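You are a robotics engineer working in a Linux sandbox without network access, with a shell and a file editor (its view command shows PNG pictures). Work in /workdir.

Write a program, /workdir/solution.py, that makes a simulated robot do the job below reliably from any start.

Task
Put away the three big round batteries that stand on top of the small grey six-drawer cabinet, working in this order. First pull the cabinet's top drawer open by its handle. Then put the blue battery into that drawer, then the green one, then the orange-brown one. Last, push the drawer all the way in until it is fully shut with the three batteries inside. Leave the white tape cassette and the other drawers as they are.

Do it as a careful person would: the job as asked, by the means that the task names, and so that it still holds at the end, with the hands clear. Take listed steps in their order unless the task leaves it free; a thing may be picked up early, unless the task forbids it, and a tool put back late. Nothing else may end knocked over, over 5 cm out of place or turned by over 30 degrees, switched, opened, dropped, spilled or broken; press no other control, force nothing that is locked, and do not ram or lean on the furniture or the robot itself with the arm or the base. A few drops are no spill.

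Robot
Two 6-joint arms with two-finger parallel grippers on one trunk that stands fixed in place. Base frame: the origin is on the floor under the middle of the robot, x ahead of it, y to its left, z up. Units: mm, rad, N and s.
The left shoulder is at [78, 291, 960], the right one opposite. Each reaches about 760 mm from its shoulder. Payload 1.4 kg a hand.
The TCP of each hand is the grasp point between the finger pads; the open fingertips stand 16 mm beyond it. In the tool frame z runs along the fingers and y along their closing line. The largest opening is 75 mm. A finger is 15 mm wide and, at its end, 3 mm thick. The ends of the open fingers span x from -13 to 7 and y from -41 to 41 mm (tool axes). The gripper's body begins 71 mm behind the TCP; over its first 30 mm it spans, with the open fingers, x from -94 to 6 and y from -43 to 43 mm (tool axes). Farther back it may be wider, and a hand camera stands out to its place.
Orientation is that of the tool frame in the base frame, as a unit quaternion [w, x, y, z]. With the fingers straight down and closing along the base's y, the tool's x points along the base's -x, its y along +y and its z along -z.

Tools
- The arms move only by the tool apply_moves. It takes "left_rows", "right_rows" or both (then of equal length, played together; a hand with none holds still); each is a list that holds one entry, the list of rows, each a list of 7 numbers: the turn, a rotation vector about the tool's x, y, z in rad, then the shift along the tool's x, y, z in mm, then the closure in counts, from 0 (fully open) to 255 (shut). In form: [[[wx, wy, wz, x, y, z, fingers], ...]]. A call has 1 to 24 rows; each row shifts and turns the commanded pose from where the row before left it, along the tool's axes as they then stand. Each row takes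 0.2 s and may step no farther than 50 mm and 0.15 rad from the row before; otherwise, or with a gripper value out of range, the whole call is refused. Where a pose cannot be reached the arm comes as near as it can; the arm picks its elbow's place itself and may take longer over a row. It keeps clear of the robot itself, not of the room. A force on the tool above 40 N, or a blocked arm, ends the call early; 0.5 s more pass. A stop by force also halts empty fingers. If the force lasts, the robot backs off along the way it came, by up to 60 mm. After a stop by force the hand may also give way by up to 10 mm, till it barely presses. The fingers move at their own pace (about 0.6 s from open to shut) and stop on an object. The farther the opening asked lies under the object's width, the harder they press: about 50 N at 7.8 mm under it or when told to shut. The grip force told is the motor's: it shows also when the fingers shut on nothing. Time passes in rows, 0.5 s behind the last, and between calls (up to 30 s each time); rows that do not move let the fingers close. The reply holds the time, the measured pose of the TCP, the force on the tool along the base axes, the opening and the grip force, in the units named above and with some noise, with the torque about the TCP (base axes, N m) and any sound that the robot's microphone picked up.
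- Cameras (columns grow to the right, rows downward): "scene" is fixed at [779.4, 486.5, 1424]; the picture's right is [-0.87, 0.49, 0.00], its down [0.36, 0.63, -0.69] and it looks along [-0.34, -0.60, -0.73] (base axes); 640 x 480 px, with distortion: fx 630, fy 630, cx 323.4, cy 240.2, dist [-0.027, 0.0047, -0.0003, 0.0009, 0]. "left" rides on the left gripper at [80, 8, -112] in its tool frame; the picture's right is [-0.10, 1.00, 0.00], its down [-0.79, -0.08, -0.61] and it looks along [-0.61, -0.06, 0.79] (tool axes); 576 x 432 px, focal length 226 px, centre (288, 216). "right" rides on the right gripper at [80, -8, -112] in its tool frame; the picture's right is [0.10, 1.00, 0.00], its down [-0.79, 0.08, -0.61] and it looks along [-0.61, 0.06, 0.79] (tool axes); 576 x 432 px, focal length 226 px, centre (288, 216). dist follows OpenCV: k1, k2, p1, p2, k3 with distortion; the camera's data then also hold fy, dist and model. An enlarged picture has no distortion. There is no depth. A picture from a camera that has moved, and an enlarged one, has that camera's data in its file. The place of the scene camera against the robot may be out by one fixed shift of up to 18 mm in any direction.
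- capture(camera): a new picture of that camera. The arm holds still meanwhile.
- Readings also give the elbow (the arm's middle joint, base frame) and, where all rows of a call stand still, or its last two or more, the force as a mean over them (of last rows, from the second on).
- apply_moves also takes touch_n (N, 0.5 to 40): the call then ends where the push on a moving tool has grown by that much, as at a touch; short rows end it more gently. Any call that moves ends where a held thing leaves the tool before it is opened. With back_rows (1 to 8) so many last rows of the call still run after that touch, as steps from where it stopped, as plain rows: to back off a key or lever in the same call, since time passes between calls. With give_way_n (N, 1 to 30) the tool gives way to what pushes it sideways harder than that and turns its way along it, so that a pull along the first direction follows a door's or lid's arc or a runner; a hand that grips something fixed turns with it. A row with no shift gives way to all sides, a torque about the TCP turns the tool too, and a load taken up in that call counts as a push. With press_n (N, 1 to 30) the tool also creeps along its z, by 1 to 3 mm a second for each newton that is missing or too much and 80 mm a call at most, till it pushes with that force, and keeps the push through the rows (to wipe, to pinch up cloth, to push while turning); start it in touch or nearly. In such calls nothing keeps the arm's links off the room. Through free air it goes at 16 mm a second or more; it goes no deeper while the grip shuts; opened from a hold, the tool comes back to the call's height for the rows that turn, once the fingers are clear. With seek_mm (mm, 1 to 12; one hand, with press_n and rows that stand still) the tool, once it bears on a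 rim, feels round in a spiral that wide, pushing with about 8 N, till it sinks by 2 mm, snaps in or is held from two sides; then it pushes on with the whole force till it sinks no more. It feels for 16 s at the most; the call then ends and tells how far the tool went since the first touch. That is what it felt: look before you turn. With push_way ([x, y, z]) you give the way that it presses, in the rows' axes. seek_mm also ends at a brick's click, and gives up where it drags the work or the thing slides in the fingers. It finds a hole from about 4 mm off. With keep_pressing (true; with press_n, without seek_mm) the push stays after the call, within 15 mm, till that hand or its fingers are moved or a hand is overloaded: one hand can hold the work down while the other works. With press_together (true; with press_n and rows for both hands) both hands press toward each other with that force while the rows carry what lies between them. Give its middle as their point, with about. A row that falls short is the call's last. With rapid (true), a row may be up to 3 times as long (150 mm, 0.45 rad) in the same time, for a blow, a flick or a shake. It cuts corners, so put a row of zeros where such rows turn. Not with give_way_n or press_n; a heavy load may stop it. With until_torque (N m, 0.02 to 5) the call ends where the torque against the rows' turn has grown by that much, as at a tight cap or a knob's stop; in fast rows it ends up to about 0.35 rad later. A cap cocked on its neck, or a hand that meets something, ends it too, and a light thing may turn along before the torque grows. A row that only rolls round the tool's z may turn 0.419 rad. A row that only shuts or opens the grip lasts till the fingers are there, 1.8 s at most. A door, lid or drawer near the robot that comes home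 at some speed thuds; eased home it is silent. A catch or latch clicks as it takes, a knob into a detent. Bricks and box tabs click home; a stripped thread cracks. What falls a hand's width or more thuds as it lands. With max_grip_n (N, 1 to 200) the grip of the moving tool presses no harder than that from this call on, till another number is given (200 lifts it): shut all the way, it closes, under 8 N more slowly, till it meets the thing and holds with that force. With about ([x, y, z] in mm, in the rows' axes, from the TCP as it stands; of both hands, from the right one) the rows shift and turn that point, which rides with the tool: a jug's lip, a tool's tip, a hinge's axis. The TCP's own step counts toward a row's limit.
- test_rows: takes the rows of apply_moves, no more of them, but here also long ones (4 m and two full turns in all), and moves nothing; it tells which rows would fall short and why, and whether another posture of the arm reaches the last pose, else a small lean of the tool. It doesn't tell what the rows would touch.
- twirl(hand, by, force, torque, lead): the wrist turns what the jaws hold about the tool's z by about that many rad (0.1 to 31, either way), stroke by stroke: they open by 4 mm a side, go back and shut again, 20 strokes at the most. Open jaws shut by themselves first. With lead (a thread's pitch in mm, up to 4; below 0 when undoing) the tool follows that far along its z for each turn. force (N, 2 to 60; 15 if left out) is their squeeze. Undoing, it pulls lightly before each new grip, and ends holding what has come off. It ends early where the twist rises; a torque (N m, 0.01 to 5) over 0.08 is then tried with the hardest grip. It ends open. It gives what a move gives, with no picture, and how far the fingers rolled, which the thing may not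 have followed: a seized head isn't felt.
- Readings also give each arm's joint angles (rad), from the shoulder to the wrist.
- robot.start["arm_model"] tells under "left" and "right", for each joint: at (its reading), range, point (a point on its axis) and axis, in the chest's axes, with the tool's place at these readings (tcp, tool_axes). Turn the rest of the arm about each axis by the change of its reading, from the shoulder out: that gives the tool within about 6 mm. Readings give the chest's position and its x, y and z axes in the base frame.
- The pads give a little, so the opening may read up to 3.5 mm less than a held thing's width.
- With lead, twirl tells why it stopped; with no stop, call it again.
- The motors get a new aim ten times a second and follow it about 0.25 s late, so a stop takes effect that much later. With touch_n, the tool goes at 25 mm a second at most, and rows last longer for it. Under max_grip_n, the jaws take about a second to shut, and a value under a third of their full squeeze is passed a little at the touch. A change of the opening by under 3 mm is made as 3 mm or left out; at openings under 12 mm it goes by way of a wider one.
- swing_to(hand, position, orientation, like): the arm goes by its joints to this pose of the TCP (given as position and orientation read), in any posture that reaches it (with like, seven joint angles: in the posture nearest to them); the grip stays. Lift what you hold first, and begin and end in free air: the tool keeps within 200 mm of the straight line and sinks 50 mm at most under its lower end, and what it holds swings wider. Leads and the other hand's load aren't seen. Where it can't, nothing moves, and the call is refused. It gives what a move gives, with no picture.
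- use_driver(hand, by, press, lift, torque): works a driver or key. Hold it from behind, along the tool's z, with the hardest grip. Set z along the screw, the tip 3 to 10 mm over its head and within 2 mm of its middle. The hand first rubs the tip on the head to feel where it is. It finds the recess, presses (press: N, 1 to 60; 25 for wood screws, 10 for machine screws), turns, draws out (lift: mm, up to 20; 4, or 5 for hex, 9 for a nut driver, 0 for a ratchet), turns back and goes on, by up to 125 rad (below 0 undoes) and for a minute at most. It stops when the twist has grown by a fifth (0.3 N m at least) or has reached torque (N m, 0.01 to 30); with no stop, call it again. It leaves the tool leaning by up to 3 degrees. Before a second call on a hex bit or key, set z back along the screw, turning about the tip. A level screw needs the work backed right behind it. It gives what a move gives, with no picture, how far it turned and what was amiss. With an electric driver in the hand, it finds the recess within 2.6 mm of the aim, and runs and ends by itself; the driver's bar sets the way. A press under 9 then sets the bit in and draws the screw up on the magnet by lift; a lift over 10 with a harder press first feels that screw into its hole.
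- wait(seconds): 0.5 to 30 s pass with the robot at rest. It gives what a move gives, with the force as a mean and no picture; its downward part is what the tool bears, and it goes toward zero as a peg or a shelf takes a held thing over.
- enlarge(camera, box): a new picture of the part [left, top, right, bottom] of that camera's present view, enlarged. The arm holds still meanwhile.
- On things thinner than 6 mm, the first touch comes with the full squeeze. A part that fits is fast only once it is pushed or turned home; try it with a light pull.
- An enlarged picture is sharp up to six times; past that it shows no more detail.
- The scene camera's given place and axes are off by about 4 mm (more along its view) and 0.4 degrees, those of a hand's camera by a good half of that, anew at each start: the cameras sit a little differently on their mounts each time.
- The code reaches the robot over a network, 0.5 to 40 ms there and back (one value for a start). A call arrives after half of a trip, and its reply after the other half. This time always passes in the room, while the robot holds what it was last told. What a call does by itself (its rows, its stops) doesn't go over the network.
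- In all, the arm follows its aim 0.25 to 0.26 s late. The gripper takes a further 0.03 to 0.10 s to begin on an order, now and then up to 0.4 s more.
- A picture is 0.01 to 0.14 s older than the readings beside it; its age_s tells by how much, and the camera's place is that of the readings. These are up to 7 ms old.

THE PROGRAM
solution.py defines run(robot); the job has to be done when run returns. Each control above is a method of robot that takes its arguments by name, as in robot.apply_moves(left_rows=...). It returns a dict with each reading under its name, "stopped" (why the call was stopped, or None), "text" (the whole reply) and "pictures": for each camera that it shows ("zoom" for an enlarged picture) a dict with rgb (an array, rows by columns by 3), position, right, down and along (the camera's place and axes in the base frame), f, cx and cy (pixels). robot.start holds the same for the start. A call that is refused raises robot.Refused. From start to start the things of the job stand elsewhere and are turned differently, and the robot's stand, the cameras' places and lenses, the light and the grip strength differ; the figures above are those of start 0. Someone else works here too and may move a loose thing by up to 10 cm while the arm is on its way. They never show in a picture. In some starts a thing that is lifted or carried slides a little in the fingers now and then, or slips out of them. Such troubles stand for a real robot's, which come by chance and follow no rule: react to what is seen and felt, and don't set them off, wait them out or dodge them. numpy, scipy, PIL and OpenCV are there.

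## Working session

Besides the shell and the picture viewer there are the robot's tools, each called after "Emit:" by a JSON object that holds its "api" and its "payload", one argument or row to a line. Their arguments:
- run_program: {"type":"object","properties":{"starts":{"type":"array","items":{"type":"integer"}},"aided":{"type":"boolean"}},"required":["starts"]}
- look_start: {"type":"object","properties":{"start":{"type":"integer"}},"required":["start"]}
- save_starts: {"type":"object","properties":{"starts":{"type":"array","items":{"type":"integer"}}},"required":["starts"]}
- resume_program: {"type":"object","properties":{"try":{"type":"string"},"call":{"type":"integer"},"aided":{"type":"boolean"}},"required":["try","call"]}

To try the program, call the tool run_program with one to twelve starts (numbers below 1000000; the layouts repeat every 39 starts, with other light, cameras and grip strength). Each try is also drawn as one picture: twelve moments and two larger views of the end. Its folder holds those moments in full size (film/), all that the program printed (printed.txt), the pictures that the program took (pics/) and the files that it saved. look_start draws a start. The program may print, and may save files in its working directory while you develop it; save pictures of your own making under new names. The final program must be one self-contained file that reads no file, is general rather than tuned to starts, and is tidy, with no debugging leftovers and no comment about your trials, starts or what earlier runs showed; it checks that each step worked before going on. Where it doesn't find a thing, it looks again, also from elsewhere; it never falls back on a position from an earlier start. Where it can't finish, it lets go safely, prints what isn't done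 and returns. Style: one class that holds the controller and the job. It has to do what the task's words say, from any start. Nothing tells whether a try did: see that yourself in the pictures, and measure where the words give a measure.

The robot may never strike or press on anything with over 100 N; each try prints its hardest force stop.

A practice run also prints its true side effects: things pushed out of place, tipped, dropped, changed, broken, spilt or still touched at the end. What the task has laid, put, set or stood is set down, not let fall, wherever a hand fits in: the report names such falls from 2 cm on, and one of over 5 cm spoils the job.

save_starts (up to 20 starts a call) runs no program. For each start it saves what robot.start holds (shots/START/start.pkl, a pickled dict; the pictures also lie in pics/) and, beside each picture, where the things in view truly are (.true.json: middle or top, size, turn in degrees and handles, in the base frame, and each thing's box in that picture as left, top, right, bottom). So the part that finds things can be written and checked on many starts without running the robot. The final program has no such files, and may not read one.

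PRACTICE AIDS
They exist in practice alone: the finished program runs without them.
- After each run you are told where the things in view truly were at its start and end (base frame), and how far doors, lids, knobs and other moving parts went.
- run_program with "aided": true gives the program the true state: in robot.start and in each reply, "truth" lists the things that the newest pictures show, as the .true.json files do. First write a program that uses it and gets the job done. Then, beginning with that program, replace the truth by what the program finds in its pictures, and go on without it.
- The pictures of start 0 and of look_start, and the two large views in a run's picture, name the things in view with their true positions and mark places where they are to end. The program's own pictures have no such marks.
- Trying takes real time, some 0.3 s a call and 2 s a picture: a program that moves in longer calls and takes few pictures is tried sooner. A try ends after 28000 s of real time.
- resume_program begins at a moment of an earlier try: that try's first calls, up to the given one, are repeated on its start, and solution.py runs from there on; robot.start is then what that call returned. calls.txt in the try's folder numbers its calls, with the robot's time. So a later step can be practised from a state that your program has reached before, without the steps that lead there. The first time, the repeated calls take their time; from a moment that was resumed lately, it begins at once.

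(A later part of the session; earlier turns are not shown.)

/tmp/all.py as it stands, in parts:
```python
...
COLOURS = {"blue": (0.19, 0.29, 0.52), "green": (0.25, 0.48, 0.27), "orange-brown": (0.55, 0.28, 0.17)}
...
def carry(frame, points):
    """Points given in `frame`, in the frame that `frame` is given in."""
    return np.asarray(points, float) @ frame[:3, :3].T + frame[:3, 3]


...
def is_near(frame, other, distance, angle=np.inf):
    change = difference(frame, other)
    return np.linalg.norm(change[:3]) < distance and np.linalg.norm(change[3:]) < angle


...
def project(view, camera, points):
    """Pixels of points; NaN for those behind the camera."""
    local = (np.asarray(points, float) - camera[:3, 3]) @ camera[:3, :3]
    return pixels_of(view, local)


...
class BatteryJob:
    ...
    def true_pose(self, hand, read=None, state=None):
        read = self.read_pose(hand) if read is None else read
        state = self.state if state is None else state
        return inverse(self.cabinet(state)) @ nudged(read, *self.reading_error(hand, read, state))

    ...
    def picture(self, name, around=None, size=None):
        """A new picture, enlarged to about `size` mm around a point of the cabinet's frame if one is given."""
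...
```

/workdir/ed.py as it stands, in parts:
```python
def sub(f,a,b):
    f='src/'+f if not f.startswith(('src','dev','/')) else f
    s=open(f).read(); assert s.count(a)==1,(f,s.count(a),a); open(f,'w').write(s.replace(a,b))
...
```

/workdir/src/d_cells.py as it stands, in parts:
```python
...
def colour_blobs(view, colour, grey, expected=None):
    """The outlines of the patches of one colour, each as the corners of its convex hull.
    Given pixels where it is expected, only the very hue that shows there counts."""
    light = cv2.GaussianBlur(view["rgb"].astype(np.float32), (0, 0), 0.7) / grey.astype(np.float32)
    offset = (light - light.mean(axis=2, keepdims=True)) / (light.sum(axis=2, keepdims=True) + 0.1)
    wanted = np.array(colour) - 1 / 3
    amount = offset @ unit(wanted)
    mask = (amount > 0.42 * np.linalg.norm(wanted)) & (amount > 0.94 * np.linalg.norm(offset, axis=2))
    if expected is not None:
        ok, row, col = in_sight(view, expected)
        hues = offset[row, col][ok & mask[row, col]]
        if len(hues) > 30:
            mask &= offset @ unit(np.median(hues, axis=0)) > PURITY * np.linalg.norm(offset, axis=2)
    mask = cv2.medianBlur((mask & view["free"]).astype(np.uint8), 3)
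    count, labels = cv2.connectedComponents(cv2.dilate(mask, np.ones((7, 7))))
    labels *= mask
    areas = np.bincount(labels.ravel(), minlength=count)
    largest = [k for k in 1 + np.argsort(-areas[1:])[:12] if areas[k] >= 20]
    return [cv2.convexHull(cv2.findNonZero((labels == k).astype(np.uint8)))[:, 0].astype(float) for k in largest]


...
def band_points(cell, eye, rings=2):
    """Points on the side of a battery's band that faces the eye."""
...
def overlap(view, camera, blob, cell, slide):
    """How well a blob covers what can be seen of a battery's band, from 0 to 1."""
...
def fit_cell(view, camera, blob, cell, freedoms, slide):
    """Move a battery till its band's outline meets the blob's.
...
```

```bash
cd /workdir; cat src/h_job.py
```

```text
    # -------------------------------------------------------------- the job

    def lookout(self, hand, heading, target):
        """A high pose, with the elbow not behind the shoulder, from which a hand's camera
        looks at a point; all in the base frame."""
        spot = self.shoulder[hand] + turn_about(Z, heading) @ [self.LOOKOUT_REACH, 0, -40]
        out = target - spot
        tilt = np.arctan2(np.hypot(*out[:2]) + 120, 50 - out[2]) - np.radians(16)
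        twist = (np.arctan2(out[1], out[0]) - heading + np.pi) % (2 * np.pi) - np.pi
        return pose(spot, aim(heading + np.clip(twist, -0.9, 0.9), np.clip(tilt, 0.1, 0.6)))

    def travel(self, hand, goal):
        """Move high over everything, and nearer the cabinet where the robot is in its own way."""
        here = self.true_pose(hand)
        ways = [[goal], *([nudged(halfway(here, goal), by * X), goal] for by in (60, 130)),
                *([nudged(here, by * X), nudged(goal, by * X), goal] for by in (60, 130))]
        self.move(hand, next((way for way in ways if self.can_pass(hand, way)), [goal]))

    def park(self, hand, x=120.0, aside=290.0):
        """Raise an empty hand and take it back to where it overlooks the cabinet from its own side."""
        for forward in (0, 60, 140):
            height = self.true_pose(hand)[2, 3] - TOP
            if height < 115:
                self.shift(hand, [forward, 0, 145 - height], 30)
        self.opening[hand] = FULL_OPENING
        across = (aside if hand == "left" else -aside) - self.shoulder_at(hand)[1]
        heading = self.state[2] + np.arcsin(np.clip(across / self.LOOKOUT_REACH, -0.75, 0.75))
        goal = self.true_pose(hand, self.lookout(hand, heading, carry(self.cabinet(), [x, 0, TOP])))
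        if not is_near(goal, self.true_pose(hand), 25, 0.08):
            self.travel(hand, goal)

    def find_cabinet(self):
        """Find the cabinet, and with it the errors of the cameras and the hands. Returns whether it was found."""
        near = batteries_spot([make_view(self.robot.start["pictures"][name], name) for name in ("scene", *HANDS)])
        for swing, bearing in ((0, 0), (0.25, 0.6), (-0.25, -0.6), (0, 0)):
            target = turn_about(Z, bearing) @ [680, 0, TOP] if near is None else near
            for hand in HANDS:
                self.opening[hand] = FULL_OPENING
                out = target - self.shoulder[hand]
                self.play(hand, [self.lookout(hand, np.arctan2(out[1], out[0]) + swing, target)], 45)
            self.state, self.covariance = np.zeros(len(self.SIGMAS)), np.diag(self.SIGMAS ** 2)
            views = [self.picture(name, None if near is None else near, 800) for name in ("scene", *HANDS)]
            near = batteries_spot(views)
            if near is not None and self.agree_on_cabinet(views, near):
                return True
        return False

    def agree_on_cabinet(self, views, near):
        """Take the guess of the cabinet's place that the pictures bear out best; two must show it clearly."""
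        best = (0, None, None)
        for view in views:
            for camera in cabinet_guesses(view, near, 0.007 if view["name"] == "scene" else 0.05)[:2]:
                axes = view["camera"][:3, :3] @ camera[:3, :3].T
                heading = np.arctan2(axes[1, 0], axes[0, 0])
                self.state, self.covariance = np.zeros(len(self.SIGMAS)), np.diag(self.SIGMAS ** 2)
                self.state[:3] = *(view["camera"][:3, 3] - turn_about(Z, heading) @ camera[:3, 3])[:2], heading
                supports = [self.calibrate(view, camera)]
                if supports[0]:
                    supports += [self.calibrate(other) for other in views if other is not view]
                if sum(support > 60 for support in supports) >= 2 and sum(supports) > best[0]:
                    best = sum(supports), self.state, self.covariance
            if best[0] > 270:
                break
        if best[0]:
            _, self.state, self.covariance = best
        return bool(best[0])

    def take_handle(self, hand, roll, lean):
        """Shut the fingers on the handle's bar. Returns whether they have it."""
        grip = self.handle_pose(self.slide, roll, lean)
        above, clear, before = self.handle_approach(grip)
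        self.opening[hand] = 40.0 if self.slide < 60 else 32.0
        self.travel(hand, above)
        self.look(hand)
        self.move(hand, [clear, before], 30)
        self.look(hand)
        self.settle(hand, before, 3.0, 2)
        self.shift(hand, grip[:3, 3] - self.true_pose(hand)[:3, 3], 12)
        if self.settle(hand, grip, 3.0, 3) < 11 and abs(self.grip(hand, 0) - BAR) < 4:
            return True
        self.leave_handle(hand)
        return False

    def slide_in_hand(self, hand):
        tool = self.true_pose(hand)
        return -HANDLE_OUT - carry(tool, 2 * Z)[0]

    def leave_handle(self, hand):
        """Stop pulling or pushing, let go, and draw the fingers out upward."""
        lead = difference(self.command[hand], self.read_pose(hand))
        self.play(hand, [nudged(self.command[hand], -0.7 * lead[:3], -0.7 * lead[3:])])
        self.grip(hand, 36.0 if self.slide_in_hand(hand) < 60 else 30.0)
        above, clear, before = self.handle_approach(self.true_pose(hand))
        for corner, step in ((before, 14), (nudged(clear, 5 * Z), 20), (above, 30)):
            self.shift(hand, corner[:3, 3] - self.true_pose(hand)[:3, 3], step)

    def survey(self, x=120.0, aside=290.0):
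        """Look at the cabinet with both hands out of the way. Returns the pictures."""
        for hand in HANDS:
            self.park(hand, x, aside)
        return self.look_round()

    def unlatch(self, hand):
        """Pull harder step by step, steering the force along the runners. Returns whether the catch has let go."""
        step = np.array([-28.0, 0, -7])
        for _ in range(14):
            if self.slide_in_hand(hand) > self.CATCH_RANGE or self.shift(hand, step, 3):
                break
            force = self.reading[hand + "_ft_force"] @ self.cabinet()[:3, :3]
            step = np.r_[-9, np.clip(0.45 * force[1:], -7, 7)]
        return self.slide_in_hand(hand) > self.CATCH_RANGE

    def open_drawer(self):
        """Pull the drawer out as far as an arm can. Returns whether it is seen to be open wide enough."""
        self.note_things(self.survey())
        slides = np.r_[self.slide, np.arange(self.WIDE_OPEN + 10, max(self.slide, 85), -10)[::-1]]
        plan = self.plan_handle(slides)
        if plan is None or plan[3] < 3:
            return self.slide > self.OPEN_ENOUGH
        hand, roll, lean, count = plan
        wanted, felt = slides[count - 2], None
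        if self.take_handle(hand, roll, lean):
            if self.unlatch(hand):
                slides = np.linspace(min(self.slide_in_hand(hand) + 35, wanted), wanted, 20)
                self.play(hand, self.as_read(hand, np.array([self.handle_pose(s, roll, lean) for s in slides])), 13)
            self.slide = max(self.slide_in_hand(hand), 0)
            felt = self.slide if abs(self.width(hand) - BAR) < 4 and self.slide > self.CATCH_RANGE else None
            self.leave_handle(hand)
        seen = self.measure_slide(self.survey(-self.slide / 3))
        self.slide = felt if felt is not None and abs((seen or 0) - felt) > 10 else seen or 0.0
        return self.slide > max(wanted - 45, self.OPEN_ENOUGH)

    def is_stowed(self, name):
        """Look for a battery, again from other places if it isn't seen, and tell whether it is in the drawer.
        One that left the hand over the drawer may have rolled out of sight under the cabinet's top."""
        for x, aside in ((120, 290), (-self.slide / 2, 290), (120, 200), (0, 200)):
            views = self.survey(x, aside)
            self.slide = self.measure_slide(views) or self.slide
            if name in self.note_things(views):
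                return in_drawer(self.cells[name])
        if name in self.cells and -self.slide < self.cells[name][0, 3] < 0 and abs(self.cells[name][1, 3]) < INNER_Y:
            return True
        raise InterruptedError(f"the {name} battery is nowhere to be seen")

    def close_look(self, hand, name, doubt=5.0):
        """Correct the hand's place by how its camera sees a battery. Returns whether that is about where it was."""
        cell = self.cells[name]
        view = self.picture(hand, cell[:3, 3], 110 + 6 * doubt)
        camera, blobs = self.camera_of(view), colour_blobs(view, COLOURS[name], self.grey[hand])[:3]
        view = self.hide_others(view, camera, name, blobs, np.linalg.norm((cell - camera)[:3, 3]) - CELL_RADIUS)
        freedoms = np.diag([doubt] * 3 + [0, 0, 0.3])[[0, 1, 2] if is_standing(cell) else [0, 1, 2, 5]]
        for blob in blobs:
            fit = fit_cell(view, camera, blob, cell, freedoms, self.slide)
            error = cell[:3, 3] - fit[:3, 3]
            if overlap(view, camera, blob, fit, self.slide) > 0.8 and np.linalg.norm(error) < 3.2 * doubt:
                self.sighted[hand] = self.sighted[hand] + self.cabinet()[:3, :3] @ error
                self.cells[name] = nudged(fit, error)
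                return True
        return False

    def hover(self, plan, replan):
        """Bring the hand over a battery and look again. Returns the plan as it then stands, None if it is void."""
        hand, name = plan.hand, plan.name
        for _ in range(3):
            hover = self.hover_over(hand, plan.tool)
            self.opening[hand] = plan.opening
            self.travel(hand, nudged(hover, max(min(self.true_pose(hand)[2, 3], TOP + 160) - hover[2, 3], 0) * Z))
            self.move(hand, [hover])
            views = [self.look(hand), self.look("scene", np.array([DEPTH / 2, 0, TOP]), 600)]
            self.grey[hand], expected = grey_of(views[0], self.camera_of(views[0])), self.cells[name]
            if name not in self.note_things(views) or self.is_news(name, expected, 25):
                return None
            seen = self.close_look(hand, name)
            plan = replan()
            if plan is None:
                return None
            if seen and is_near(self.hover_over(hand, plan.tool), self.true_pose(hand), 35, 0.25):
                return plan
        return None

    def shut_on(self, hand, name, firm):
        """Shut the fingers on a battery, lightly if only their ends reach it, and note the hold if they have it."""
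        held = as_held(self.true_pose(hand), self.cells[name])
        wanted = held_width(held)
        if not firm:
            self.grip(hand, wanted + 12)
        width = self.grip(hand, 0) if firm else self.grip(hand, wanted - 6, self.LIGHT_GRIP)
        if abs(width - wanted) < 4.5 and self.reading[hand + "_finger_force"] > self.LIGHT_GRIP / 3:
            self.hold = SimpleNamespace(hand=hand, name=name, cell=held, firm=firm, upright=None)
        else:
            self.grip(hand, min(wanted + 25, FULL_OPENING))

    def lower_by_sight(self, plan, margin, outward):
        """With the arm kept stretched, bring the wrist down to its height by the shoulder and then
        the fingers down round a battery by the wrist. Returns whether they got there."""
        hand, grasp, sighted = plan.hand, plan.tool, self.sighted[plan.hand]
        wrist, across = -TCP_FROM_WRIST - WRIST_LINK * Z, unit(np.cross(Z, grasp[:3, 2]))
        before, blind, braced = np.inf, 0, False
        for attempt in range(18):
            self.reading = self.robot.wait(seconds=0.5)
            self.sighted[hand] = sighted
            blind = 0 if self.close_look(hand, plan.name, 10) else blind + 1
            if blind > 1:
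                break
            if blind:
                continue
            miss = self.true_pose(hand) - grasp
            aside, height = -miss[:3, 3] @ across, miss[2, 3] if braced else carry(miss, wrist)[2] + 3
            drop = min(0.8 * height + 3 * np.sign(height) * (abs(height - before) < 0.7), 14)
            if not braced and height > 2.5:
                self.shift(hand, aside * across - drop * Z + 15 * outward, 4, margin)
            elif not braced:
                self.take_up_play(hand, margin)
                braced = True
            elif not -5 < height < 1.5:
                self.swing(hand, WRIST, aside, -drop, margin)
            elif abs(aside) > 1.5 + 0.15 * attempt:
                self.swing(hand, WRIST, aside, 0, margin)
            else:
                return True
            before = height
        return False

    def draw_nearer(self, outward):
        """Slide a lightly held battery over the top toward the shoulder, as far as the way is free, and let go."""
        hand, name = self.hold.hand, self.hold.name
        balls = np.concatenate([gripper_balls(hand, FULL_OPENING), cell_balls(self.hold.cell)])
        steps = np.arange(8, 49, 4)[:, None] * (0.15 * Z - outward)
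        free = clearance(nudged(self.true_pose(hand), steps), balls, [], self.cylinders(name)) > 6
        if not self.shift(hand, steps[max(np.cumprod(free).sum() - 1, 0)], 3):
            self.swing(hand, WRIST, 0, -max(self.height_held(), 0), self.STEADY_MARGIN)
        self.cells[name], self.hold = self.true_pose(hand) @ self.hold.cell, None
        self.grip(hand, 2 * CELL_RADIUS + 25)

    def pinch(self, plan, margin, outward):
        """Take the battery between the fingers' ends, or draw it nearer if they don't get round it far enough."""
        bite = plan.bite + difference(self.true_pose(plan.hand), plan.tool)[:3] @ outward
        self.shut_on(plan.hand, plan.name, min(plan.bite, bite - 1.5) > self.FIRM_BITE)
        if self.hold and not self.hold.firm:
            self.draw_nearer(outward)

    def sweep(self, plan, margin, _):
        """Swing the arm at an even height, and then back from the battery that it has pushed."""
        count = int(abs(plan.length) // 25) + 1
        for _ in range(count):
            self.swing(plan.hand, WRIST, plan.length / count, (plan.tool - self.true_pose(plan.hand))[2, 3], margin)
        self.swing(plan.hand, WRIST, -30 * np.sign(plan.length), 0, margin)

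    def reach_out(self, plan, action):
        """Act on a battery at the end of the arm's reach, where the readings are poor, and rise again."""
        hand, goal, sighted = plan.hand, plan.tool, self.sighted[plan.hand]
        outward, margin = unit((goal[:3, 3] - self.shoulder_at(hand)) * [1, 1, 0]), self.stretch_limit(hand, goal)[1]
        above = nudged(goal, 32 * Z - 10 * outward, 0.04 * np.cross(outward, Z))
        self.move(hand, [self.hover_over(hand, goal), above], 15)
        self.shift(hand, 60 * outward, margin=margin)
        if self.lower_by_sight(plan, margin, outward):
            action(plan, margin, outward)
        self.take_up_play(hand, margin)
        self.shift(hand, 30 * Z - 10 * outward, 6)
        self.sighted[hand] = sighted

    def pick(self, first):
        """Try to take a battery; a miss is noted, so that the next plan differs."""
        hand, name, far = first.hand, first.name, first.far
        plan = self.hover(first, lambda: self.plan_borrow(far, name, [hand]) if far else self.plan_pick(name, [hand]))
        if plan is not None:
            self.opening[hand] = plan.opening
            if self.room(hand, plan.tool)[1] < self.LEAST_SLACK:
                self.reach_out(plan, self.pinch)
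            else:
                self.move(hand, [self.hover_over(hand, plan.tool), nudged(plan.tool, 6 * Z)], 15)
                if self.close_look(hand, name) or not is_standing(self.cells[name]):
                    self.settle(hand, plan.tool)
                    self.shut_on(hand, name, True)
        if not self.hold:
            self.misses.append(plan or first)
        elif name in self.stowed:
            self.stowed.remove(name)

    def bring_nearer(self, far):
        """Sweep a far battery toward the arms with the side of the one that is held."""
        hold, hand = self.hold, self.hold.hand

        def replan():
            return self.plan_sweep(hand, far, hold.name, hold.cell) if self.still_held() else None

        self.lift(CELL_LENGTH + 30)
        hold.upright, plan = self.true_pose(hand), replan()
        if plan and (plan := self.hover(plan, replan)):
            self.reach_out(plan, self.sweep)

    def still_held(self):
        """Whether the battery is still in the fingers; notes how it sits in them now."""
        hold, hand = self.hold, self.hold.hand
        if self.width(hand) < 2 * CELL_RADIUS - 8.5:
            self.cells[hold.name], self.hold = self.true_pose(hand) @ hold.cell, None
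            return False
        view = self.picture(hand, carry(self.true_pose(hand), hold.cell[:3, 3]), 150)
        freedoms = np.diag([6, 1.5, 6, 0, 0.15, 0])[[0, 1, 2, 4]]
        for blob in colour_blobs(view, COLOURS[hold.name], self.grey[hand])[:1]:
            fit = fit_cell(view, self.mount[hand], blob, hold.cell, freedoms, None)
            if overlap(view, self.mount[hand], blob, fit, None) > 0.8:
                hold.cell = fit
        return True

    def height_held(self):
        """How far the held battery is above the cabinet's top."""
        return carry(self.true_pose(self.hold.hand), cell_balls(self.hold.cell)[:, :3])[:, 2].min() - TOP

    def lift(self, height):
        """Raise the held battery to about that height over the cabinet's top."""
        for _ in range(3):
            if self.height_held() < height - 8:
                self.shift(self.hold.hand, (height + 8 - self.height_held()) * Z, 7)

    def plan_carry(self, levels):
        """Corners of a way to set the held battery down and its pose there, or None."""
        hand, name, held = self.hold.hand, self.hold.name, self.hold.cell
        tool = self.true_pose(hand)
        balls = np.concatenate([gripper_balls(hand, self.width(hand)), cell_balls(held)])
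        start = nudged(tool, -self.height_held() * Z)
        for level in levels:
            plans = self.place_plans(hand, name, tool, held, level)
            for _, goal, cell in plans[:8]:
                way = self.route(hand, start, goal, balls, name)
                if way and self.can_pass(hand, [*way, way[-2]]):
                    return way, cell
        return None

    def set_down(self, cell):
        """Lower the held battery onto the place of `cell` till it bears, and let go."""
        hand, goal = self.hold.hand, cell @ inverse(self.hold.cell)
        above = nudged(goal, (self.true_pose(hand) - goal)[2, 3] * Z)
        self.move(hand, [above], 20)
        self.settle(hand, above, 3.0, 2)
        self.shift(hand, (goal - self.true_pose(hand))[:3, 3] + 10 * Z, 15)
        if not self.still_held():
            return
        goal = cell @ inverse(self.hold.cell)
        if self.settle(hand, nudged(goal, 10 * Z), 3.0, 3) > 14:
            raise InterruptedError("the way down is blocked")
        drop = self.true_pose(hand)[2, 3] - goal[2, 3] - 1
        for by in (drop, 4, 4, 4, 4, 4):
            before = self.true_pose(hand)[2, 3]
            self.shift(hand, -by * Z, 4)
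            after = self.true_pose(hand)[2, 3]
            if by != drop and before - after < by / 2 and after < goal[2, 3] + 5:
                break
        self.grip(hand, self.release_opening(self.hold.cell))
        self.moved.append(self.hold.name)
        self.cells[self.hold.name], self.hold = cell, None

    def put(self, levels):
        """Carry the held battery to the first of these levels that it can be set down on with this grip."""
        hold, planned_for, cell = self.hold, None, self.cells[self.hold.name]
        self.lift(self.RISES[0] if hold.upright is None else CELL_LENGTH + 30)
        if hold.upright is not None:
            self.travel(hold.hand, hold.upright)
            hold.upright = None
        for _ in range(4):
            if not self.still_held():
                return
            if planned_for is not None and is_near(hold.cell, planned_for, 5, 0.08):
                break
            plan = self.plan_carry(levels)
            if plan is None:
                break
            (way, cell), planned_for = plan, hold.cell
            self.move(hold.hand, way[:-1], 20)
            self.look(hold.hand)
        self.set_down(cell)

    def stow(self, last):
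        """Bring the next battery a step nearer to its place. Returns whether all up to `last` are seen to be in."""
        if self.hold:
            self.put((TOP,))
        name = next(name for name in COLOURS if name not in self.stowed)
        if self.is_stowed(name):
            self.stowed.append(name)
            return name == last
        if self.slide < self.OPEN_ENOUGH:
            self.open_drawer()
            return False
        plan, levels = self.next_pick(name)
        self.pick(plan)
        if self.hold and plan.far:
            self.bring_nearer(plan.far)
        if self.hold:
            self.put(levels)
        return False

    def shut_drawer(self):
        """Push the drawer home. Returns whether it was felt to stop there and is seen to be shut."""
        for hand in HANDS:
            self.park(hand)
        plan, home = self.plan_handle(np.linspace(self.slide, -10, 12)), False
        if plan is not None and self.take_handle(*plan[:3]):
            hand, roll, lean, _ = plan
            slides = np.r_[np.arange(self.slide, 30, -11), np.arange(min(self.slide, 30), -7, -4)]
            self.play(hand, self.as_read(hand, np.array([self.handle_pose(s, roll, lean) for s in slides])))
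            for _ in range(9):
                before = self.slide_in_hand(hand)
                stopped = self.shift(hand, 6 * X, 3)
                self.slide = max(self.slide_in_hand(hand), 0)
                home = self.slide < 3 and (bool(stopped) or before - self.slide_in_hand(hand) < 2)
                if home or stopped:
                    break
            self.leave_handle(hand)
        seen = self.measure_slide(self.survey())
        self.slide = seen or min(self.slide, PANEL)
        return home and seen is None

    def withdraw(self):
        """Lower what is held till it bears, let go, and take the hands clear."""
        if self.hold:
            hand = self.hold.hand
            for _ in range(20):
                if self.shift(hand, -10 * Z, 5) or difference(self.read_pose(hand), self.command[hand])[2] > 12:
                    break
            self.grip(hand, self.width(hand) + 15)
        for hand in HANDS:
            with contextlib.suppress(InterruptedError, self.robot.Refused):
                self.park(hand)

    def persist(self, attempt, tries):
        """Repeat an attempt till it tells that its step is done, or meets one trouble thrice. Returns whether it is."""
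        self.misses, self.moved, troubles = [], [], collections.Counter()
        for _ in range(tries):
            try:
                if attempt():
                    return True
            except (InterruptedError, self.robot.Refused) as trouble:
                print(f"An attempt was broken off: {trouble}.")
                troubles[str(trouble)] += 1
                if max(troubles.values()) == 3:
                    break
        return False

    def run(self):
        if not self.find_cabinet():
            print("The cabinet was not found. Nothing is done.")
            return
        steps = [("open the top drawer", self.open_drawer, 5),
                 *((f"put the {name} battery in", functools.partial(self.stow, name), 14) for name in COLOURS),
                 ("shut the drawer", self.shut_drawer, 4)]
        for index, (step, attempt, tries) in enumerate(steps):
            if not self.persist(attempt, tries):
                self.withdraw()
                print(f"Not done: {'; '.join(step[0] for step in steps[index:])}.")
                return
            print(f"Done: {step}.")


def run(robot):
    BatteryJob(robot).run()
```

```bash
cd /workdir; cat t9.py; cat jb.py; cat /tmp/r2.py; cat devwrap.py; cat ed.py; cat build.sh
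```

```text
from dbg import *
import dbg
H=pickle.load(open('/tmp/held.pkl','rb'))
def desc(c): return np.r_[c[:3,3],np.degrees(np.arctan2(c[0,2],-c[2,2]))]
def fit(h,p):
    v,m,c=h['view'],h['mount'],h['cell']; dbg.PURITY=p
    ex=None if p is None else project(v,m,band_points(c,m[:3,3],9))
    for b in colour_blobs(v,COLOURS[h['name']],h['grey'],ex)[:1]:
        f=fit_cell(v,m,b,c,np.diag([6,1.5,6,0,.15,0])[[0,1,2,4]],None); return desc(f),overlap(v,m,b,f,None),b
    return desc(c),0,None
R={p:[fit(h,p) for h in H] for p in (None,0.975,0.985,0.992)}
for p in R:
    d=np.array([r[0]-q[0] for r,q in zip(R[p],R[None])]); o=np.array([r[1] for r in R[p]])
    print(p,np.median(d,0).round(2),np.percentile(abs(d),90,axis=0).round(2),(np.percentile(o,[1,5,20,50])*100).round())
for i,h in enumerate(H):
    if R[None][i][1]<0.9 or np.abs(R[None][i][0]-R[0.985][i][0]).max()>2.5:
        print(i,h['run'],h['n'],h['name'][0],desc(h['cell']),*[f"| {R[p][i][0]-desc(h['cell'])} {R[p][i][1]:.2f}" for p in (None,0.985,0.992)])
pickle.dump(R,open('/tmp/heldR.pkl','wb'))
from dbg import *
def job(run,n):
    L=load(run); j=L['j']; entry(L,min((e['n'] for e in L['log']),key=lambda h:abs(h-n)))
    st=pickle.load(open('/workdir/shots/0/start.pkl','rb')); j0=BatteryJob(SimpleNamespace(start=st)); j.limits=j0.limits; j.misses=[]; j.moved=[]; j.cassette=None
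    return j
import sys; sys.path.insert(0,'/workdir')
from jb import *
def ts(T): return f"{T[:3,3]} az {np.degrees(np.arctan2(T[1,2],T[0,2])):.0f} tilt {np.degrees(np.arccos(-T[2,2])):.0f} roll {np.degrees(np.arctan2(T[2,1],-T[2,0])):.0f}"
def show(j,far):
    t=time.time(); p=j.plan_fetch(far); print('fetch',p and (p.name,p.hand,ts(p.tool),p.far,round(p.merit)),round(time.time()-t,1),'s')
    if p and p.far:
        s=j.plan_sweep(p.hand,far,p.name,as_held(p.tool,j.cells[p.name])); print('   ',ts(s.tool),{k:round(float(v),2) for k,v in vars(s).items() if k in('length','past','inward','gain','gap','merit')})
def at(x,y): return pose([x,y,TOP+BAND_MIDDLE],np.eye(3))
j=job('054_start89',150); j.hold=None; j.cassette=np.array([340,0,640.]); print(j.spare_reach(j.cells['orange-brown'][:3,3])); show(j,'orange-brown')
j.cells['blue']=at(136,27); j.cells['green']=at(107,111); show(j,'orange-brown')
j.cells['blue']=at(40,-100);  show(j,'orange-brown')
j=job('054_start97',45); j.hold=None; j.cassette=np.array([340,0,640.]); print(j.spare_reach(j.cells['blue'][:3,3])); show(j,'blue')
j.cells['green']=at(40,-100); j.moved=['green']; show(j,'blue')
j.cells['orange-brown']=at(40,100); j.moved+=['orange-brown']; show(j,'blue')
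print(sorted({(p[2],p[3]) for p in j.grasp_plans('right','green')}))
def held_for(gt,back):
    ax=aim(0,np.radians(gt)); return inverse(pose((CELL_LENGTH-BAND_MIDDLE-15)*Z-back*ax[:,2],ax))
for gt,back in ((10,14),(18,14),(25,14),(32,14),(38,13),(44,11),(38,16),(44,16)):
    s=j.plan_sweep('right','blue','green',held_for(gt,back))
    print(gt,s and (ts(s.tool),{k:round(float(v),2) for k,v in vars(s).items() if k in('length','past','inward','gain','gap','merit')}))
for xy in ((40,-100),(30,-110),(25,-115),(25,-60)):
    j.cells['green']=at(*xy); print(xy,sorted({p[2] for p in j.grasp_plans('right','green') if p[3]==16}))


# ======== dev wrapper (never in the final program)
import pickle, time, traceback
np.set_printoptions(precision=1,suppress=True,linewidth=170)
class Spy:
    def __init__(s,robot):
        s.r=robot; s.start=robot.start; s.Refused=robot.Refused; s.log=[]; s.truth={}; s.n=0; s.f=open('trace.txt','w'); s.job=None; s.C=None; s.note(robot.start); s.tc=[]; s.moves=[]
    def p(s,*a): print(*a,file=s.f,flush=True)
    def note(s,r):
        t=r.get('truth') or []
        for x in t:
            if x['name']=='top manuals cabinet drawer':
                a=-np.array(x['axis']); a/=np.linalg.norm(a); o=np.array(x['handles'][0])+(40+x['now'])*a; o[2]=0
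                if s.C is None: s.C=pose(o,turn(np.arctan2(a[1],a[0])*Z))
                s.truth['slide']=x['now']
        c=[x for x in t if x['name']=='d cell']
        if c and s.C is not None: s.truth['cells']=[(*carry(inverse(s.C),x['centre']).round().astype(int).tolist(),x['tilt']) for x in c]
    def __getattr__(s,k):
        def call(**a):
            r=getattr(s.r,k)(**a); s.n+=1; old=str(s.truth); s.note(r); j=s.job
            import sys; f=sys._getframe(1); st=[]
            while f:
                if f.f_code.co_name not in('w','run','persist','<listcomp>') and 'self' in f.f_locals and f.f_locals['self'] is j: st.append(f.f_code.co_name)
                f=f.f_back
            st='<'.join(x for x in st if x not in('play','picture'))
            if k=='apply_moves':
                h='left' if 'left_rows' in a else 'right'; q0=j.read_pose(h); j.reading=r; T=j.true_pose(h); c=j.command[h]; cs=[c]
                for w in a[h+'_rows'][0]: c=c@pose(w[3:6],turn(w[:3])); cs.append(c)
                s.moves.append(dict(n=s.n,h=h,st=st,before=q0,cmds=np.array(cs),read=j.read_pose(h),q=r[h+'_joint angles'],F=r[h+'_ft_force']))
                ex=[l for l in r['text'].split('\n') if not l.startswith(('left_','right_','chest','time','stops so far')) and 'joints allow' not in l]
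                s.p(s.n,r['time'],h[0],len(a[h+'_rows'][0]),st,T[:3,3],'F',np.round(r[h+'_ft_force']).astype(int),'w',r[h+'_width'],*ex)
            elif k=='test_rows' and 'every row' not in r['text']: s.p(s.n,'test',list(a)[0][0],r['text'][r['text'].find('(row'):][:50])
            for c,p in (r.get('pictures') or {}).items():
                q=dict(p); q['rgb']=cv2.imencode('.webp',p['rgb'],[cv2.IMWRITE_WEBP_QUALITY,97])[1]
                s.log.append(dict(n=s.n,cam=a.get('camera',c),pic=q,st=st,truth=dict(s.truth),state=j.state.copy(),cov=j.covariance.copy(),slide=j.slide,cells=dict(j.cells),holding=j.hold and (j.hold.hand,j.hold.cell),sighted=dict(j.sighted),read={x:y for x,y in j.reading.items() if x not in('pictures','text','truth')}))
            if str(s.truth)!=old: s.p('   TRUTH',s.n,s.truth)
            return r
        return call
def run(robot):
    s=Spy(robot); j=s.job=BatteryJob(s); s.p('   TRUTH',s.truth)
    def wrap(name,fmt):
        if not hasattr(j,name): return
        g=getattr(j,name)
        def w(*a,**k):
            t=time.process_time(); r=g(*a,**k); o=fmt(r,*a)
            if o is not None: s.p('  >',name,o,f'{time.process_time()-t:.1f}s')
            return r
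        setattr(j,name,w)
    def cs(c): return f"{(c[:3,3]-6.7*c[:3,2])}{'' if is_standing(c) else ' L'+str(round(np.degrees(np.arctan2(c[1,2],c[0,2]))))}"
    def ts(T): return f"{T[:3,3]} az {np.degrees(np.arctan2(T[1,2],T[0,2])):.0f} tilt {np.degrees(np.arccos(-T[2,2])):.0f}"
    def cal(r,v,*a):
        return f"{s.n} {v['name']} {r:.0f} "+(f"{j.state[j.PARTS[v['name']]][6:9]} {np.degrees(j.state[j.PARTS[v['name']]][:6])}" if v['name']!='scene' else '')
    wrap('calibrate',cal)
    wrap('find_cabinet',lambda r:f"{j.state[:2]} {np.degrees(j.state[2]):.1f} err {difference(j.cabinet(),s.C)[:2] if s.C is not None else ''}")
    wrap('note_things',lambda r,*a:' '.join(f"{n[0]}{'' if n in r else '?'}{cs(c)}" for n,c in j.cells.items())+f' cass {j.cassette}')
    wrap('close_look',lambda r,h,n,*a:f'{r} {ts(j.true_pose(h))} s {j.sighted[h]}')
    wrap('plan_pick',lambda r,*a:r and f'{r.hand} {ts(r.tool)} bite {r.bite:.0f} open {r.opening:.0f} room {j.room(r.hand,r.tool)[1]:.0f} lim {np.array(j.stretch_limit(r.hand,r.tool)[1:])} {r.name[0]} m{r.merit:.0f}' or 'None')
    wrap('plan_borrow',lambda r,*a:r and f'{r.hand} {ts(r.tool)} {r.name[0]} for {r.far[0]} m{r.merit:.0f}' or 'None')
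    wrap('hover',lambda r,*a:(f'SWEEP {ts(r.tool)} roll {np.degrees(np.arctan2(r.tool[2,1],-r.tool[2,0])):.0f} '+str({k:round(float(v),2) for k,v in vars(r).items() if k in("length","past","inward","gain","gap")})) if r and hasattr(r,'length') else None)
    wrap('plan_handle',lambda r,sl:r and f'{r[0]} {np.degrees(r[1:3])} {sl[r[3]-1]}' or 'None')
    wrap('measure_slide',lambda r,*a:f'{r}')
    wrap('plan_carry',lambda r,*a:r and f'{ts(r[0][-1])} via {r[0][1][:3,3]} cell {cs(r[1])}' or 'None')
    wrap('still_held',lambda r,*a:f"{r} "+(f"{j.hold.cell[:3,3]} tilt {np.degrees(np.arctan2(j.hold.cell[0,2],-j.hold.cell[2,2])):.1f}" if j.hold else ''))
    exec(DEV_HOOK,globals(),dict(j=j,s=s))
    try: j.run()
    except Exception: s.p(traceback.format_exc()); print(traceback.format_exc()[-600:])
    finally: pickle.dump(dict(log=s.log,moves=s.moves,C=s.C,mount=j.mount,shoulder=j.shoulder),open('log.pkl','wb'))
DEV_HOOK=''
def sub(f,a,b):
    f='src/'+f if not f.startswith(('src','dev','/')) else f
    s=open(f).read(); assert s.count(a)==1,(f,s.count(a),a); open(f,'w').write(s.replace(a,b))
def block(f,start,end,new):
    f='src/'+f; s=open(f).read(); a=s.index(start); b=s.index(end,a+1) if end else len(s); open(f,'w').write(s[:a]+new+s[b:])
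#!/bin/bash
# build.sh -> final solution.py ; build.sh dev [extra.py] -> with tracing wrapper (trace.txt, log.pkl in the run folder)
cd /workdir; cat src/[a-y]_*.py > solution.py
if [ "$1" = dev ]; then cat devwrap.py $2 >> solution.py; fi
python3 -m py_compile solution.py
```

```bash
cd /workdir; awk '$1==150,$1==185' runs/056_start97/trace.txt | cut -c1-220
```

```text
(no output)
```

```bash
cd /workdir; grep -n "plan_borrow\|SWEEP\|still_held\|plan_pick" runs/056_start97/trace.txt | cut -c1-200 | head -60; grep -n "bring_nearer" runs/056_start97/trace.txt | cut -c1-200 | head -20
```

```text
55:  > plan_borrow None 0.1s
56:  > plan_borrow None 0.1s
57:  > plan_pick right [  84.7 -106.3  664.9] az 12 tilt 54 bite 16 open 75 room 25 lim [9.2] g m139 0.2s
58:  > plan_pick right [ 81.2 -25.6 664.7] az 13 tilt 59 bite 16 open 58 room 11 lim [9.1] o m133 0.3s
65:  > plan_pick right [  86.  -106.4  665.4] az 16 tilt 49 bite 16 open 75 room 19 lim [7.4] g m140 0.2s
74:  > still_held True [5.5 0.5 6.2] tilt -47.9 0.1s
79:  > still_held True [5.6 0.5 6. ] tilt -47.4 0.1s
88:  > still_held True [5.6 0.5 6. ] tilt -47.6 0.1s
109:  > plan_borrow right [  25.6 -100.   677.7] az 8 tilt 35 g for b m45 0.1s
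110:  > plan_borrow None 0.1s
111:  > plan_pick right [ 81.4 -23.7 664.7] az 33 tilt 59 bite 16 open 75 room 9 lim [9.4] o m130 0.3s
118:  > plan_pick right [ 83.7 -23.9 665.4] az 27 tilt 54 bite 16 open 75 room 8 lim [7.3] o m135 0.2s
128:  > still_held True [6.9 0.5 5.6] tilt -53.4 0.1s
133:  > still_held True [6.7 0.6 6. ] tilt -53.5 0.1s
140:  > still_held True [6.6 0.7 6.2] tilt -54.0 0.1s
161:  > plan_borrow right [  26.7 -101.9  678.1] az 18 tilt 32 g for b m52 0.2s
162:  > plan_borrow None 0.1s
169:  > plan_borrow right [  27.8 -101.8  677.3] az 18 tilt 32 g for b m47 0.1s
181:  > still_held True [ 0.4  0.8 18. ] tilt -32.8 0.1s
184:  > still_held True [ 0.6  0.8 17.4] tilt -32.6 0.1s
189:  > still_held True [ 0.7  0.8 17.3] tilt -32.1 0.1s
198:  > still_held True [ 0.7  0.8 17.2] tilt -32.0 0.1s
214:  > plan_borrow right [ 26.9 -99.7 678.1] az 18 tilt 32 g for b m51 0.1s
215:  > plan_borrow None 0.1s
222:  > plan_borrow right [ 28.7 -99.9 677.3] az 18 tilt 32 g for b m49 0.1s
235:  > still_held True [ 2.2  0.6 18.9] tilt -32.3 0.1s
244:  > still_held True [ 2.3  0.7 18.5] tilt -32.0 0.1s
247:  > still_held True [ 2.4  0.6 18.2] tilt -31.7 0.1s
252:  > still_held True [ 2.5  0.6 17.9] tilt -31.5 0.1s
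261:  > still_held True [ 2.6  0.6 17.8] tilt -31.1 0.1s
278:  > plan_borrow right [  28.  -100.8  678.1] az 18 tilt 32 g for b m48 0.1s
279:  > plan_borrow None 0.1s
286:  > plan_borrow right [  29.5 -100.9  677.3] az 18 tilt 32 g for b m47 0.1s
297:  > still_held True [ 1.6  0.7 18. ] tilt -32.4 0.1s
306:  > still_held True [ 1.8  0.7 17.4] tilt -31.7 0.1s
309:  > still_held True [ 2.   0.7 16.9] tilt -31.6 0.1s
314:  > still_held True [ 2.1  0.6 16.4] tilt -31.3 0.1s
323:  > still_held True [ 2.3  0.6 16.1] tilt -30.9 0.1s
341:  > plan_borrow right [  26.9 -101.4  678.1] az 18 tilt 32 g for b m48 0.1s
342:  > plan_borrow None 0.1s
349:  > plan_borrow right [  28.3 -101.   677.3] az 18 tilt 32 g for b m47 0.1s
360:  > still_held True [ 2.4  0.7 18.6] tilt -32.7 0.1s
369:  > still_held True [ 2.6  0.7 18. ] tilt -32.3 0.1s
372:  > still_held True [ 2.8  0.7 17.4] tilt -32.1 0.1s
377:  > still_held True [ 2.9  0.6 16.9] tilt -31.3 0.1s
384:  > still_held True [ 3.1  0.6 16.6] tilt -30.9 0.1s
398:  > plan_pick None 0.0s
404:  > plan_pick None 0.0s
410:  > plan_pick None 0.0s
177:130 162.8 r 18 shift<lift<bring_nearer<stow [  19.  -104.4  755.9] F [ 1 -1 -2] w 31.3
179:131 164.5 r 6 shift<lift<bring_nearer<stow [  20.7 -103.9  773. ] F [ 1  0 -3] w 31.3
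231:168 207.4 r 18 shift<lift<bring_nearer<stow [  20.1 -103.1  754.1] F [ 1  0 -3] w 31.1
233:169 209.1 r 6 shift<lift<bring_nearer<stow [  20.9 -102.5  773.6] F [ 1  0 -3] w 31.1
236:172 214.2 r 22 move<travel<hover<bring_nearer<stow [ 116.2 -113.8  754.5] F [-5 -1  3] w 31.1
238:173 215.5 r 4 move<hover<bring_nearer<stow [ 114.9 -113.6  733. ] F [-5 -1  3] w 31.1
295:214 264.7 r 18 shift<lift<bring_nearer<stow [  19.8 -104.1  758.5] F [ 0  0 -4] w 31.1
298:217 269.8 r 22 move<travel<hover<bring_nearer<stow [ 115.2 -110.   740.9] F [-4 -2  2] w 31.1
300:218 271.1 r 4 move<hover<bring_nearer<stow [ 115.6 -110.5  736.5] F [-5 -1  2] w 31.1
358:259 319.9 r 18 shift<lift<bring_nearer<stow [  22.7 -103.8  760.4] F [ 0  0 -3] w 30.8
361:262 325.2 r 23 move<travel<hover<bring_nearer<stow [ 114.8 -111.8  744.6] F [-5 -2  2] w 30.8
363:263 326.5 r 4 move<hover<bring_nearer<stow [ 114.6 -111.9  738.1] F [-6 -2  2] w 30.8
```

```bash
cd /workdir; cat > /tmp/e.py <<'E'
from ed import *
sub('d_cells.py','> PURITY * np','> 0.985 * np')
sub('h_job.py','''        view = self.picture(hand, carry(self.true_pose(hand), hold.cell[:3, 3]), 150)
        freedoms = np.diag([6, 1.5, 6, 0, 0.15, 0])[[0, 1, 2, 4]]
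        for blob in colour_blobs(view, COLOURS[hold.name], self.grey[hand])[:1]:
            fit = fit_cell(view, self.mount[hand], blob, hold.cell, freedoms, None)
            if overlap(view, self.mount[hand], blob, fit, None) > 0.8:
                hold.cell = fit
''','''        view, camera = self.picture(hand, carry(self.true_pose(hand), hold.cell[:3, 3]), 150), self.mount[hand]
        expected = project(view, camera, band_points(hold.cell, camera[:3, 3], rings=9))
        freedoms = np.diag([6, 1.5, 6, 0, 0.15, 0])[[0, 1, 2, 4]]
        for blob in colour_blobs(view, COLOURS[hold.name], self.grey[hand], expected)[:1]:
            fit = fit_cell(view, camera, blob, hold.cell, freedoms, None)
            if overlap(view, camera, blob, fit, None) > (0.8 if is_near(fit, hold.cell, 20, 0.3) else 0.9):
                hold.cell = fit
''')
E
python3 /tmp/e.py; sed -n 225,246p runs/056_start97/trace.txt | cut -c1-200; cat dbg.py
```

```text
163 197.6 r 4 settle<pick<stow [ 30.2 -98.6 678.8] F [-3 -1  2] w 75.1
164 198.9 r 4 settle<pick<stow [ 30.  -99.3 675.8] F [1 0 0] w 75.1
165 200.2 r 4 settle<pick<stow [  25.4 -100.8  671.1] F [3 2 0] w 75.1
166 201.5 r 4 settle<pick<stow [  27.1 -100.3  674.2] F [-3 -2  0] w 75.1
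167 203.3 r 4 grip<shut_on<pick<stow [  27.2 -100.1  674.4] F [-3 -1  1] w 31.1
   TRUTH 167 {'slide': 242.3, 'cells': [(177, -55, 650, 0), (35, -96, 650, 0), (33, 63, 650, 0)]}
168 207.4 r 18 shift<lift<bring_nearer<stow [  20.1 -103.1  754.1] F [ 1  0 -3] w 31.1
   TRUTH 168 {'slide': 242.3, 'cells': [(177, -55, 650, 0), (26, -99, 729, 2), (33, 63, 650, 0)]}
169 209.1 r 6 shift<lift<bring_nearer<stow [  20.9 -102.5  773.6] F [ 1  0 -3] w 31.1
   TRUTH 169 {'slide': 242.3, 'cells': [(177, -55, 650, 0), (27, -99, 748, 2), (33, 63, 650, 0)]}
  > still_held True [ 2.2  0.6 18.9] tilt -32.3 0.1s
172 214.2 r 22 move<travel<hover<bring_nearer<stow [ 116.2 -113.8  754.5] F [-5 -1  3] w 31.1
   TRUTH 172 {'slide': 242.3, 'cells': [(177, -55, 650, 0), (144, -105, 747, 73), (33, 63, 650, 0)]}
173 215.5 r 4 move<hover<bring_nearer<stow [ 114.9 -113.6  733. ] F [-5 -1  3] w 31.1
   TRUTH 173 {'slide': 242.3, 'cells': [(177, -55, 650, 0), (143, -105, 725, 72), (33, 63, 650, 0)]}
  > calibrate 174 right 32 [-2.1  2.7  0.4] [-0.7  0.3 -0.1 -3.7 -1.   3.7] 0.1s
  > calibrate 175 scene 118  0.2s
  > note_things b[173.8 -56.3 648.8] g?[ 35.8 -97.7 648.9] o?[ 33.6  64.2 649.4] cass [249.1   0.8 640. ] 0.3s
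  > close_look True [ 112.4 -110.5  737.4] az -5 tilt 62 s [-3.   0.4  2.1] 0.1s
  > still_held True [ 2.3  0.7 18.5] tilt -32.0 0.1s
179 221.7 r 23 move<travel<put<stow [  13.9 -104.   766.8] F [-7 -2 -1] w 31.1
   TRUTH 179 {'slide': 242.3, 'cells': [(177, -55, 650, 0), (22, -105, 737, 4), (33, 63, 650, 0)]}
import glob,pickle,json,time,sys
from mont import mont
_s=''.join(open(_f).read() for _f in sorted(glob.glob('/workdir/src/[a-y]_*.py'))); open('/tmp/all.py','w').write(_s); exec(compile(_s,'/tmp/all.py','exec'))
np.set_printoptions(precision=1,suppress=True,linewidth=170)
def true_cab(truth):
    t=[t for t in truth if t['name'].startswith('top man')][0]; a=-np.array(t['axis']); a/=np.linalg.norm(a)
    o=np.array(t['handles'][0])+(40+t['now'])*a; o[2]=0
    return pose(o,turn(np.arctan2(a[1],a[0])*Z))
def shot(s):
    return pickle.load(open(f'/workdir/shots/{s}/start.pkl','rb')),json.load(open(f'/workdir/shots/{s}/pics/000_scene.true.json'))['things']
def draw(view,cam,slide=0,im=None,col=(0,0,255)):
    im=view['rgb'][...,::-1].copy() if im is None else im
    m,h,s=edge_pieces(cam[:3,3],slide)[:3]
    for u in project(view,cam,m):
        if np.isfinite(u).all() and abs(u).max()<2000: cv2.circle(im,(round(u[0]*16),round(u[1]*16)),20,col,-1,cv2.LINE_AA,4)
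    return im
def rpose(r,h):
    q=r[h+'_orientation']; return pose(r[h+'_position'],Rotation.from_quat([*q[1:],q[0]]).as_matrix())
def dd(a,b):
    d=difference(a,b); d[3:]=np.degrees(d[3:]); return d
def load(run):
    L=pickle.load(open(f'/workdir/runs/{run}/log.pkl','rb'))
    j=BatteryJob.__new__(BatteryJob); j.mount=L['mount']; j.shoulder=L['shoulder']; L['j']=j
    st=L.get('first_twists') or {h:arm_posture(j.shoulder[h],next((m['before'] for m in L['moves'] if m['h']==h)))[2] for h in HANDS}; j.first_twists=st
    return L
def entry(L,n):
    e=[e for e in L['log'] if e['n']==n][0]; j=L['j']; p=dict(e['pic']); p['rgb']=cv2.imdecode(p['rgb'],1)
    v=make_view(p,e['cam']); j.state=e['state'].copy(); j.covariance=e['cov'].copy(); j.slide=e['slide']; j.cells=dict(e['cells']); j.reading=e['read']; j.sighted=dict(e.get('sighted') or dict.fromkeys(HANDS,np.zeros(3)))
    if e['cam']!='scene': hide_gripper(v,j.mount[e['cam']],j.width(e['cam']))
    return v,e
def dots(im,px,col=(0,0,255),r=1.2):
    for u in px:
        if np.isfinite(u).all() and abs(u).max()<2000: cv2.circle(im,(round(u[0]*16),round(u[1]*16)),int(r*16),col,-1,cv2.LINE_AA,4)
    return im
```

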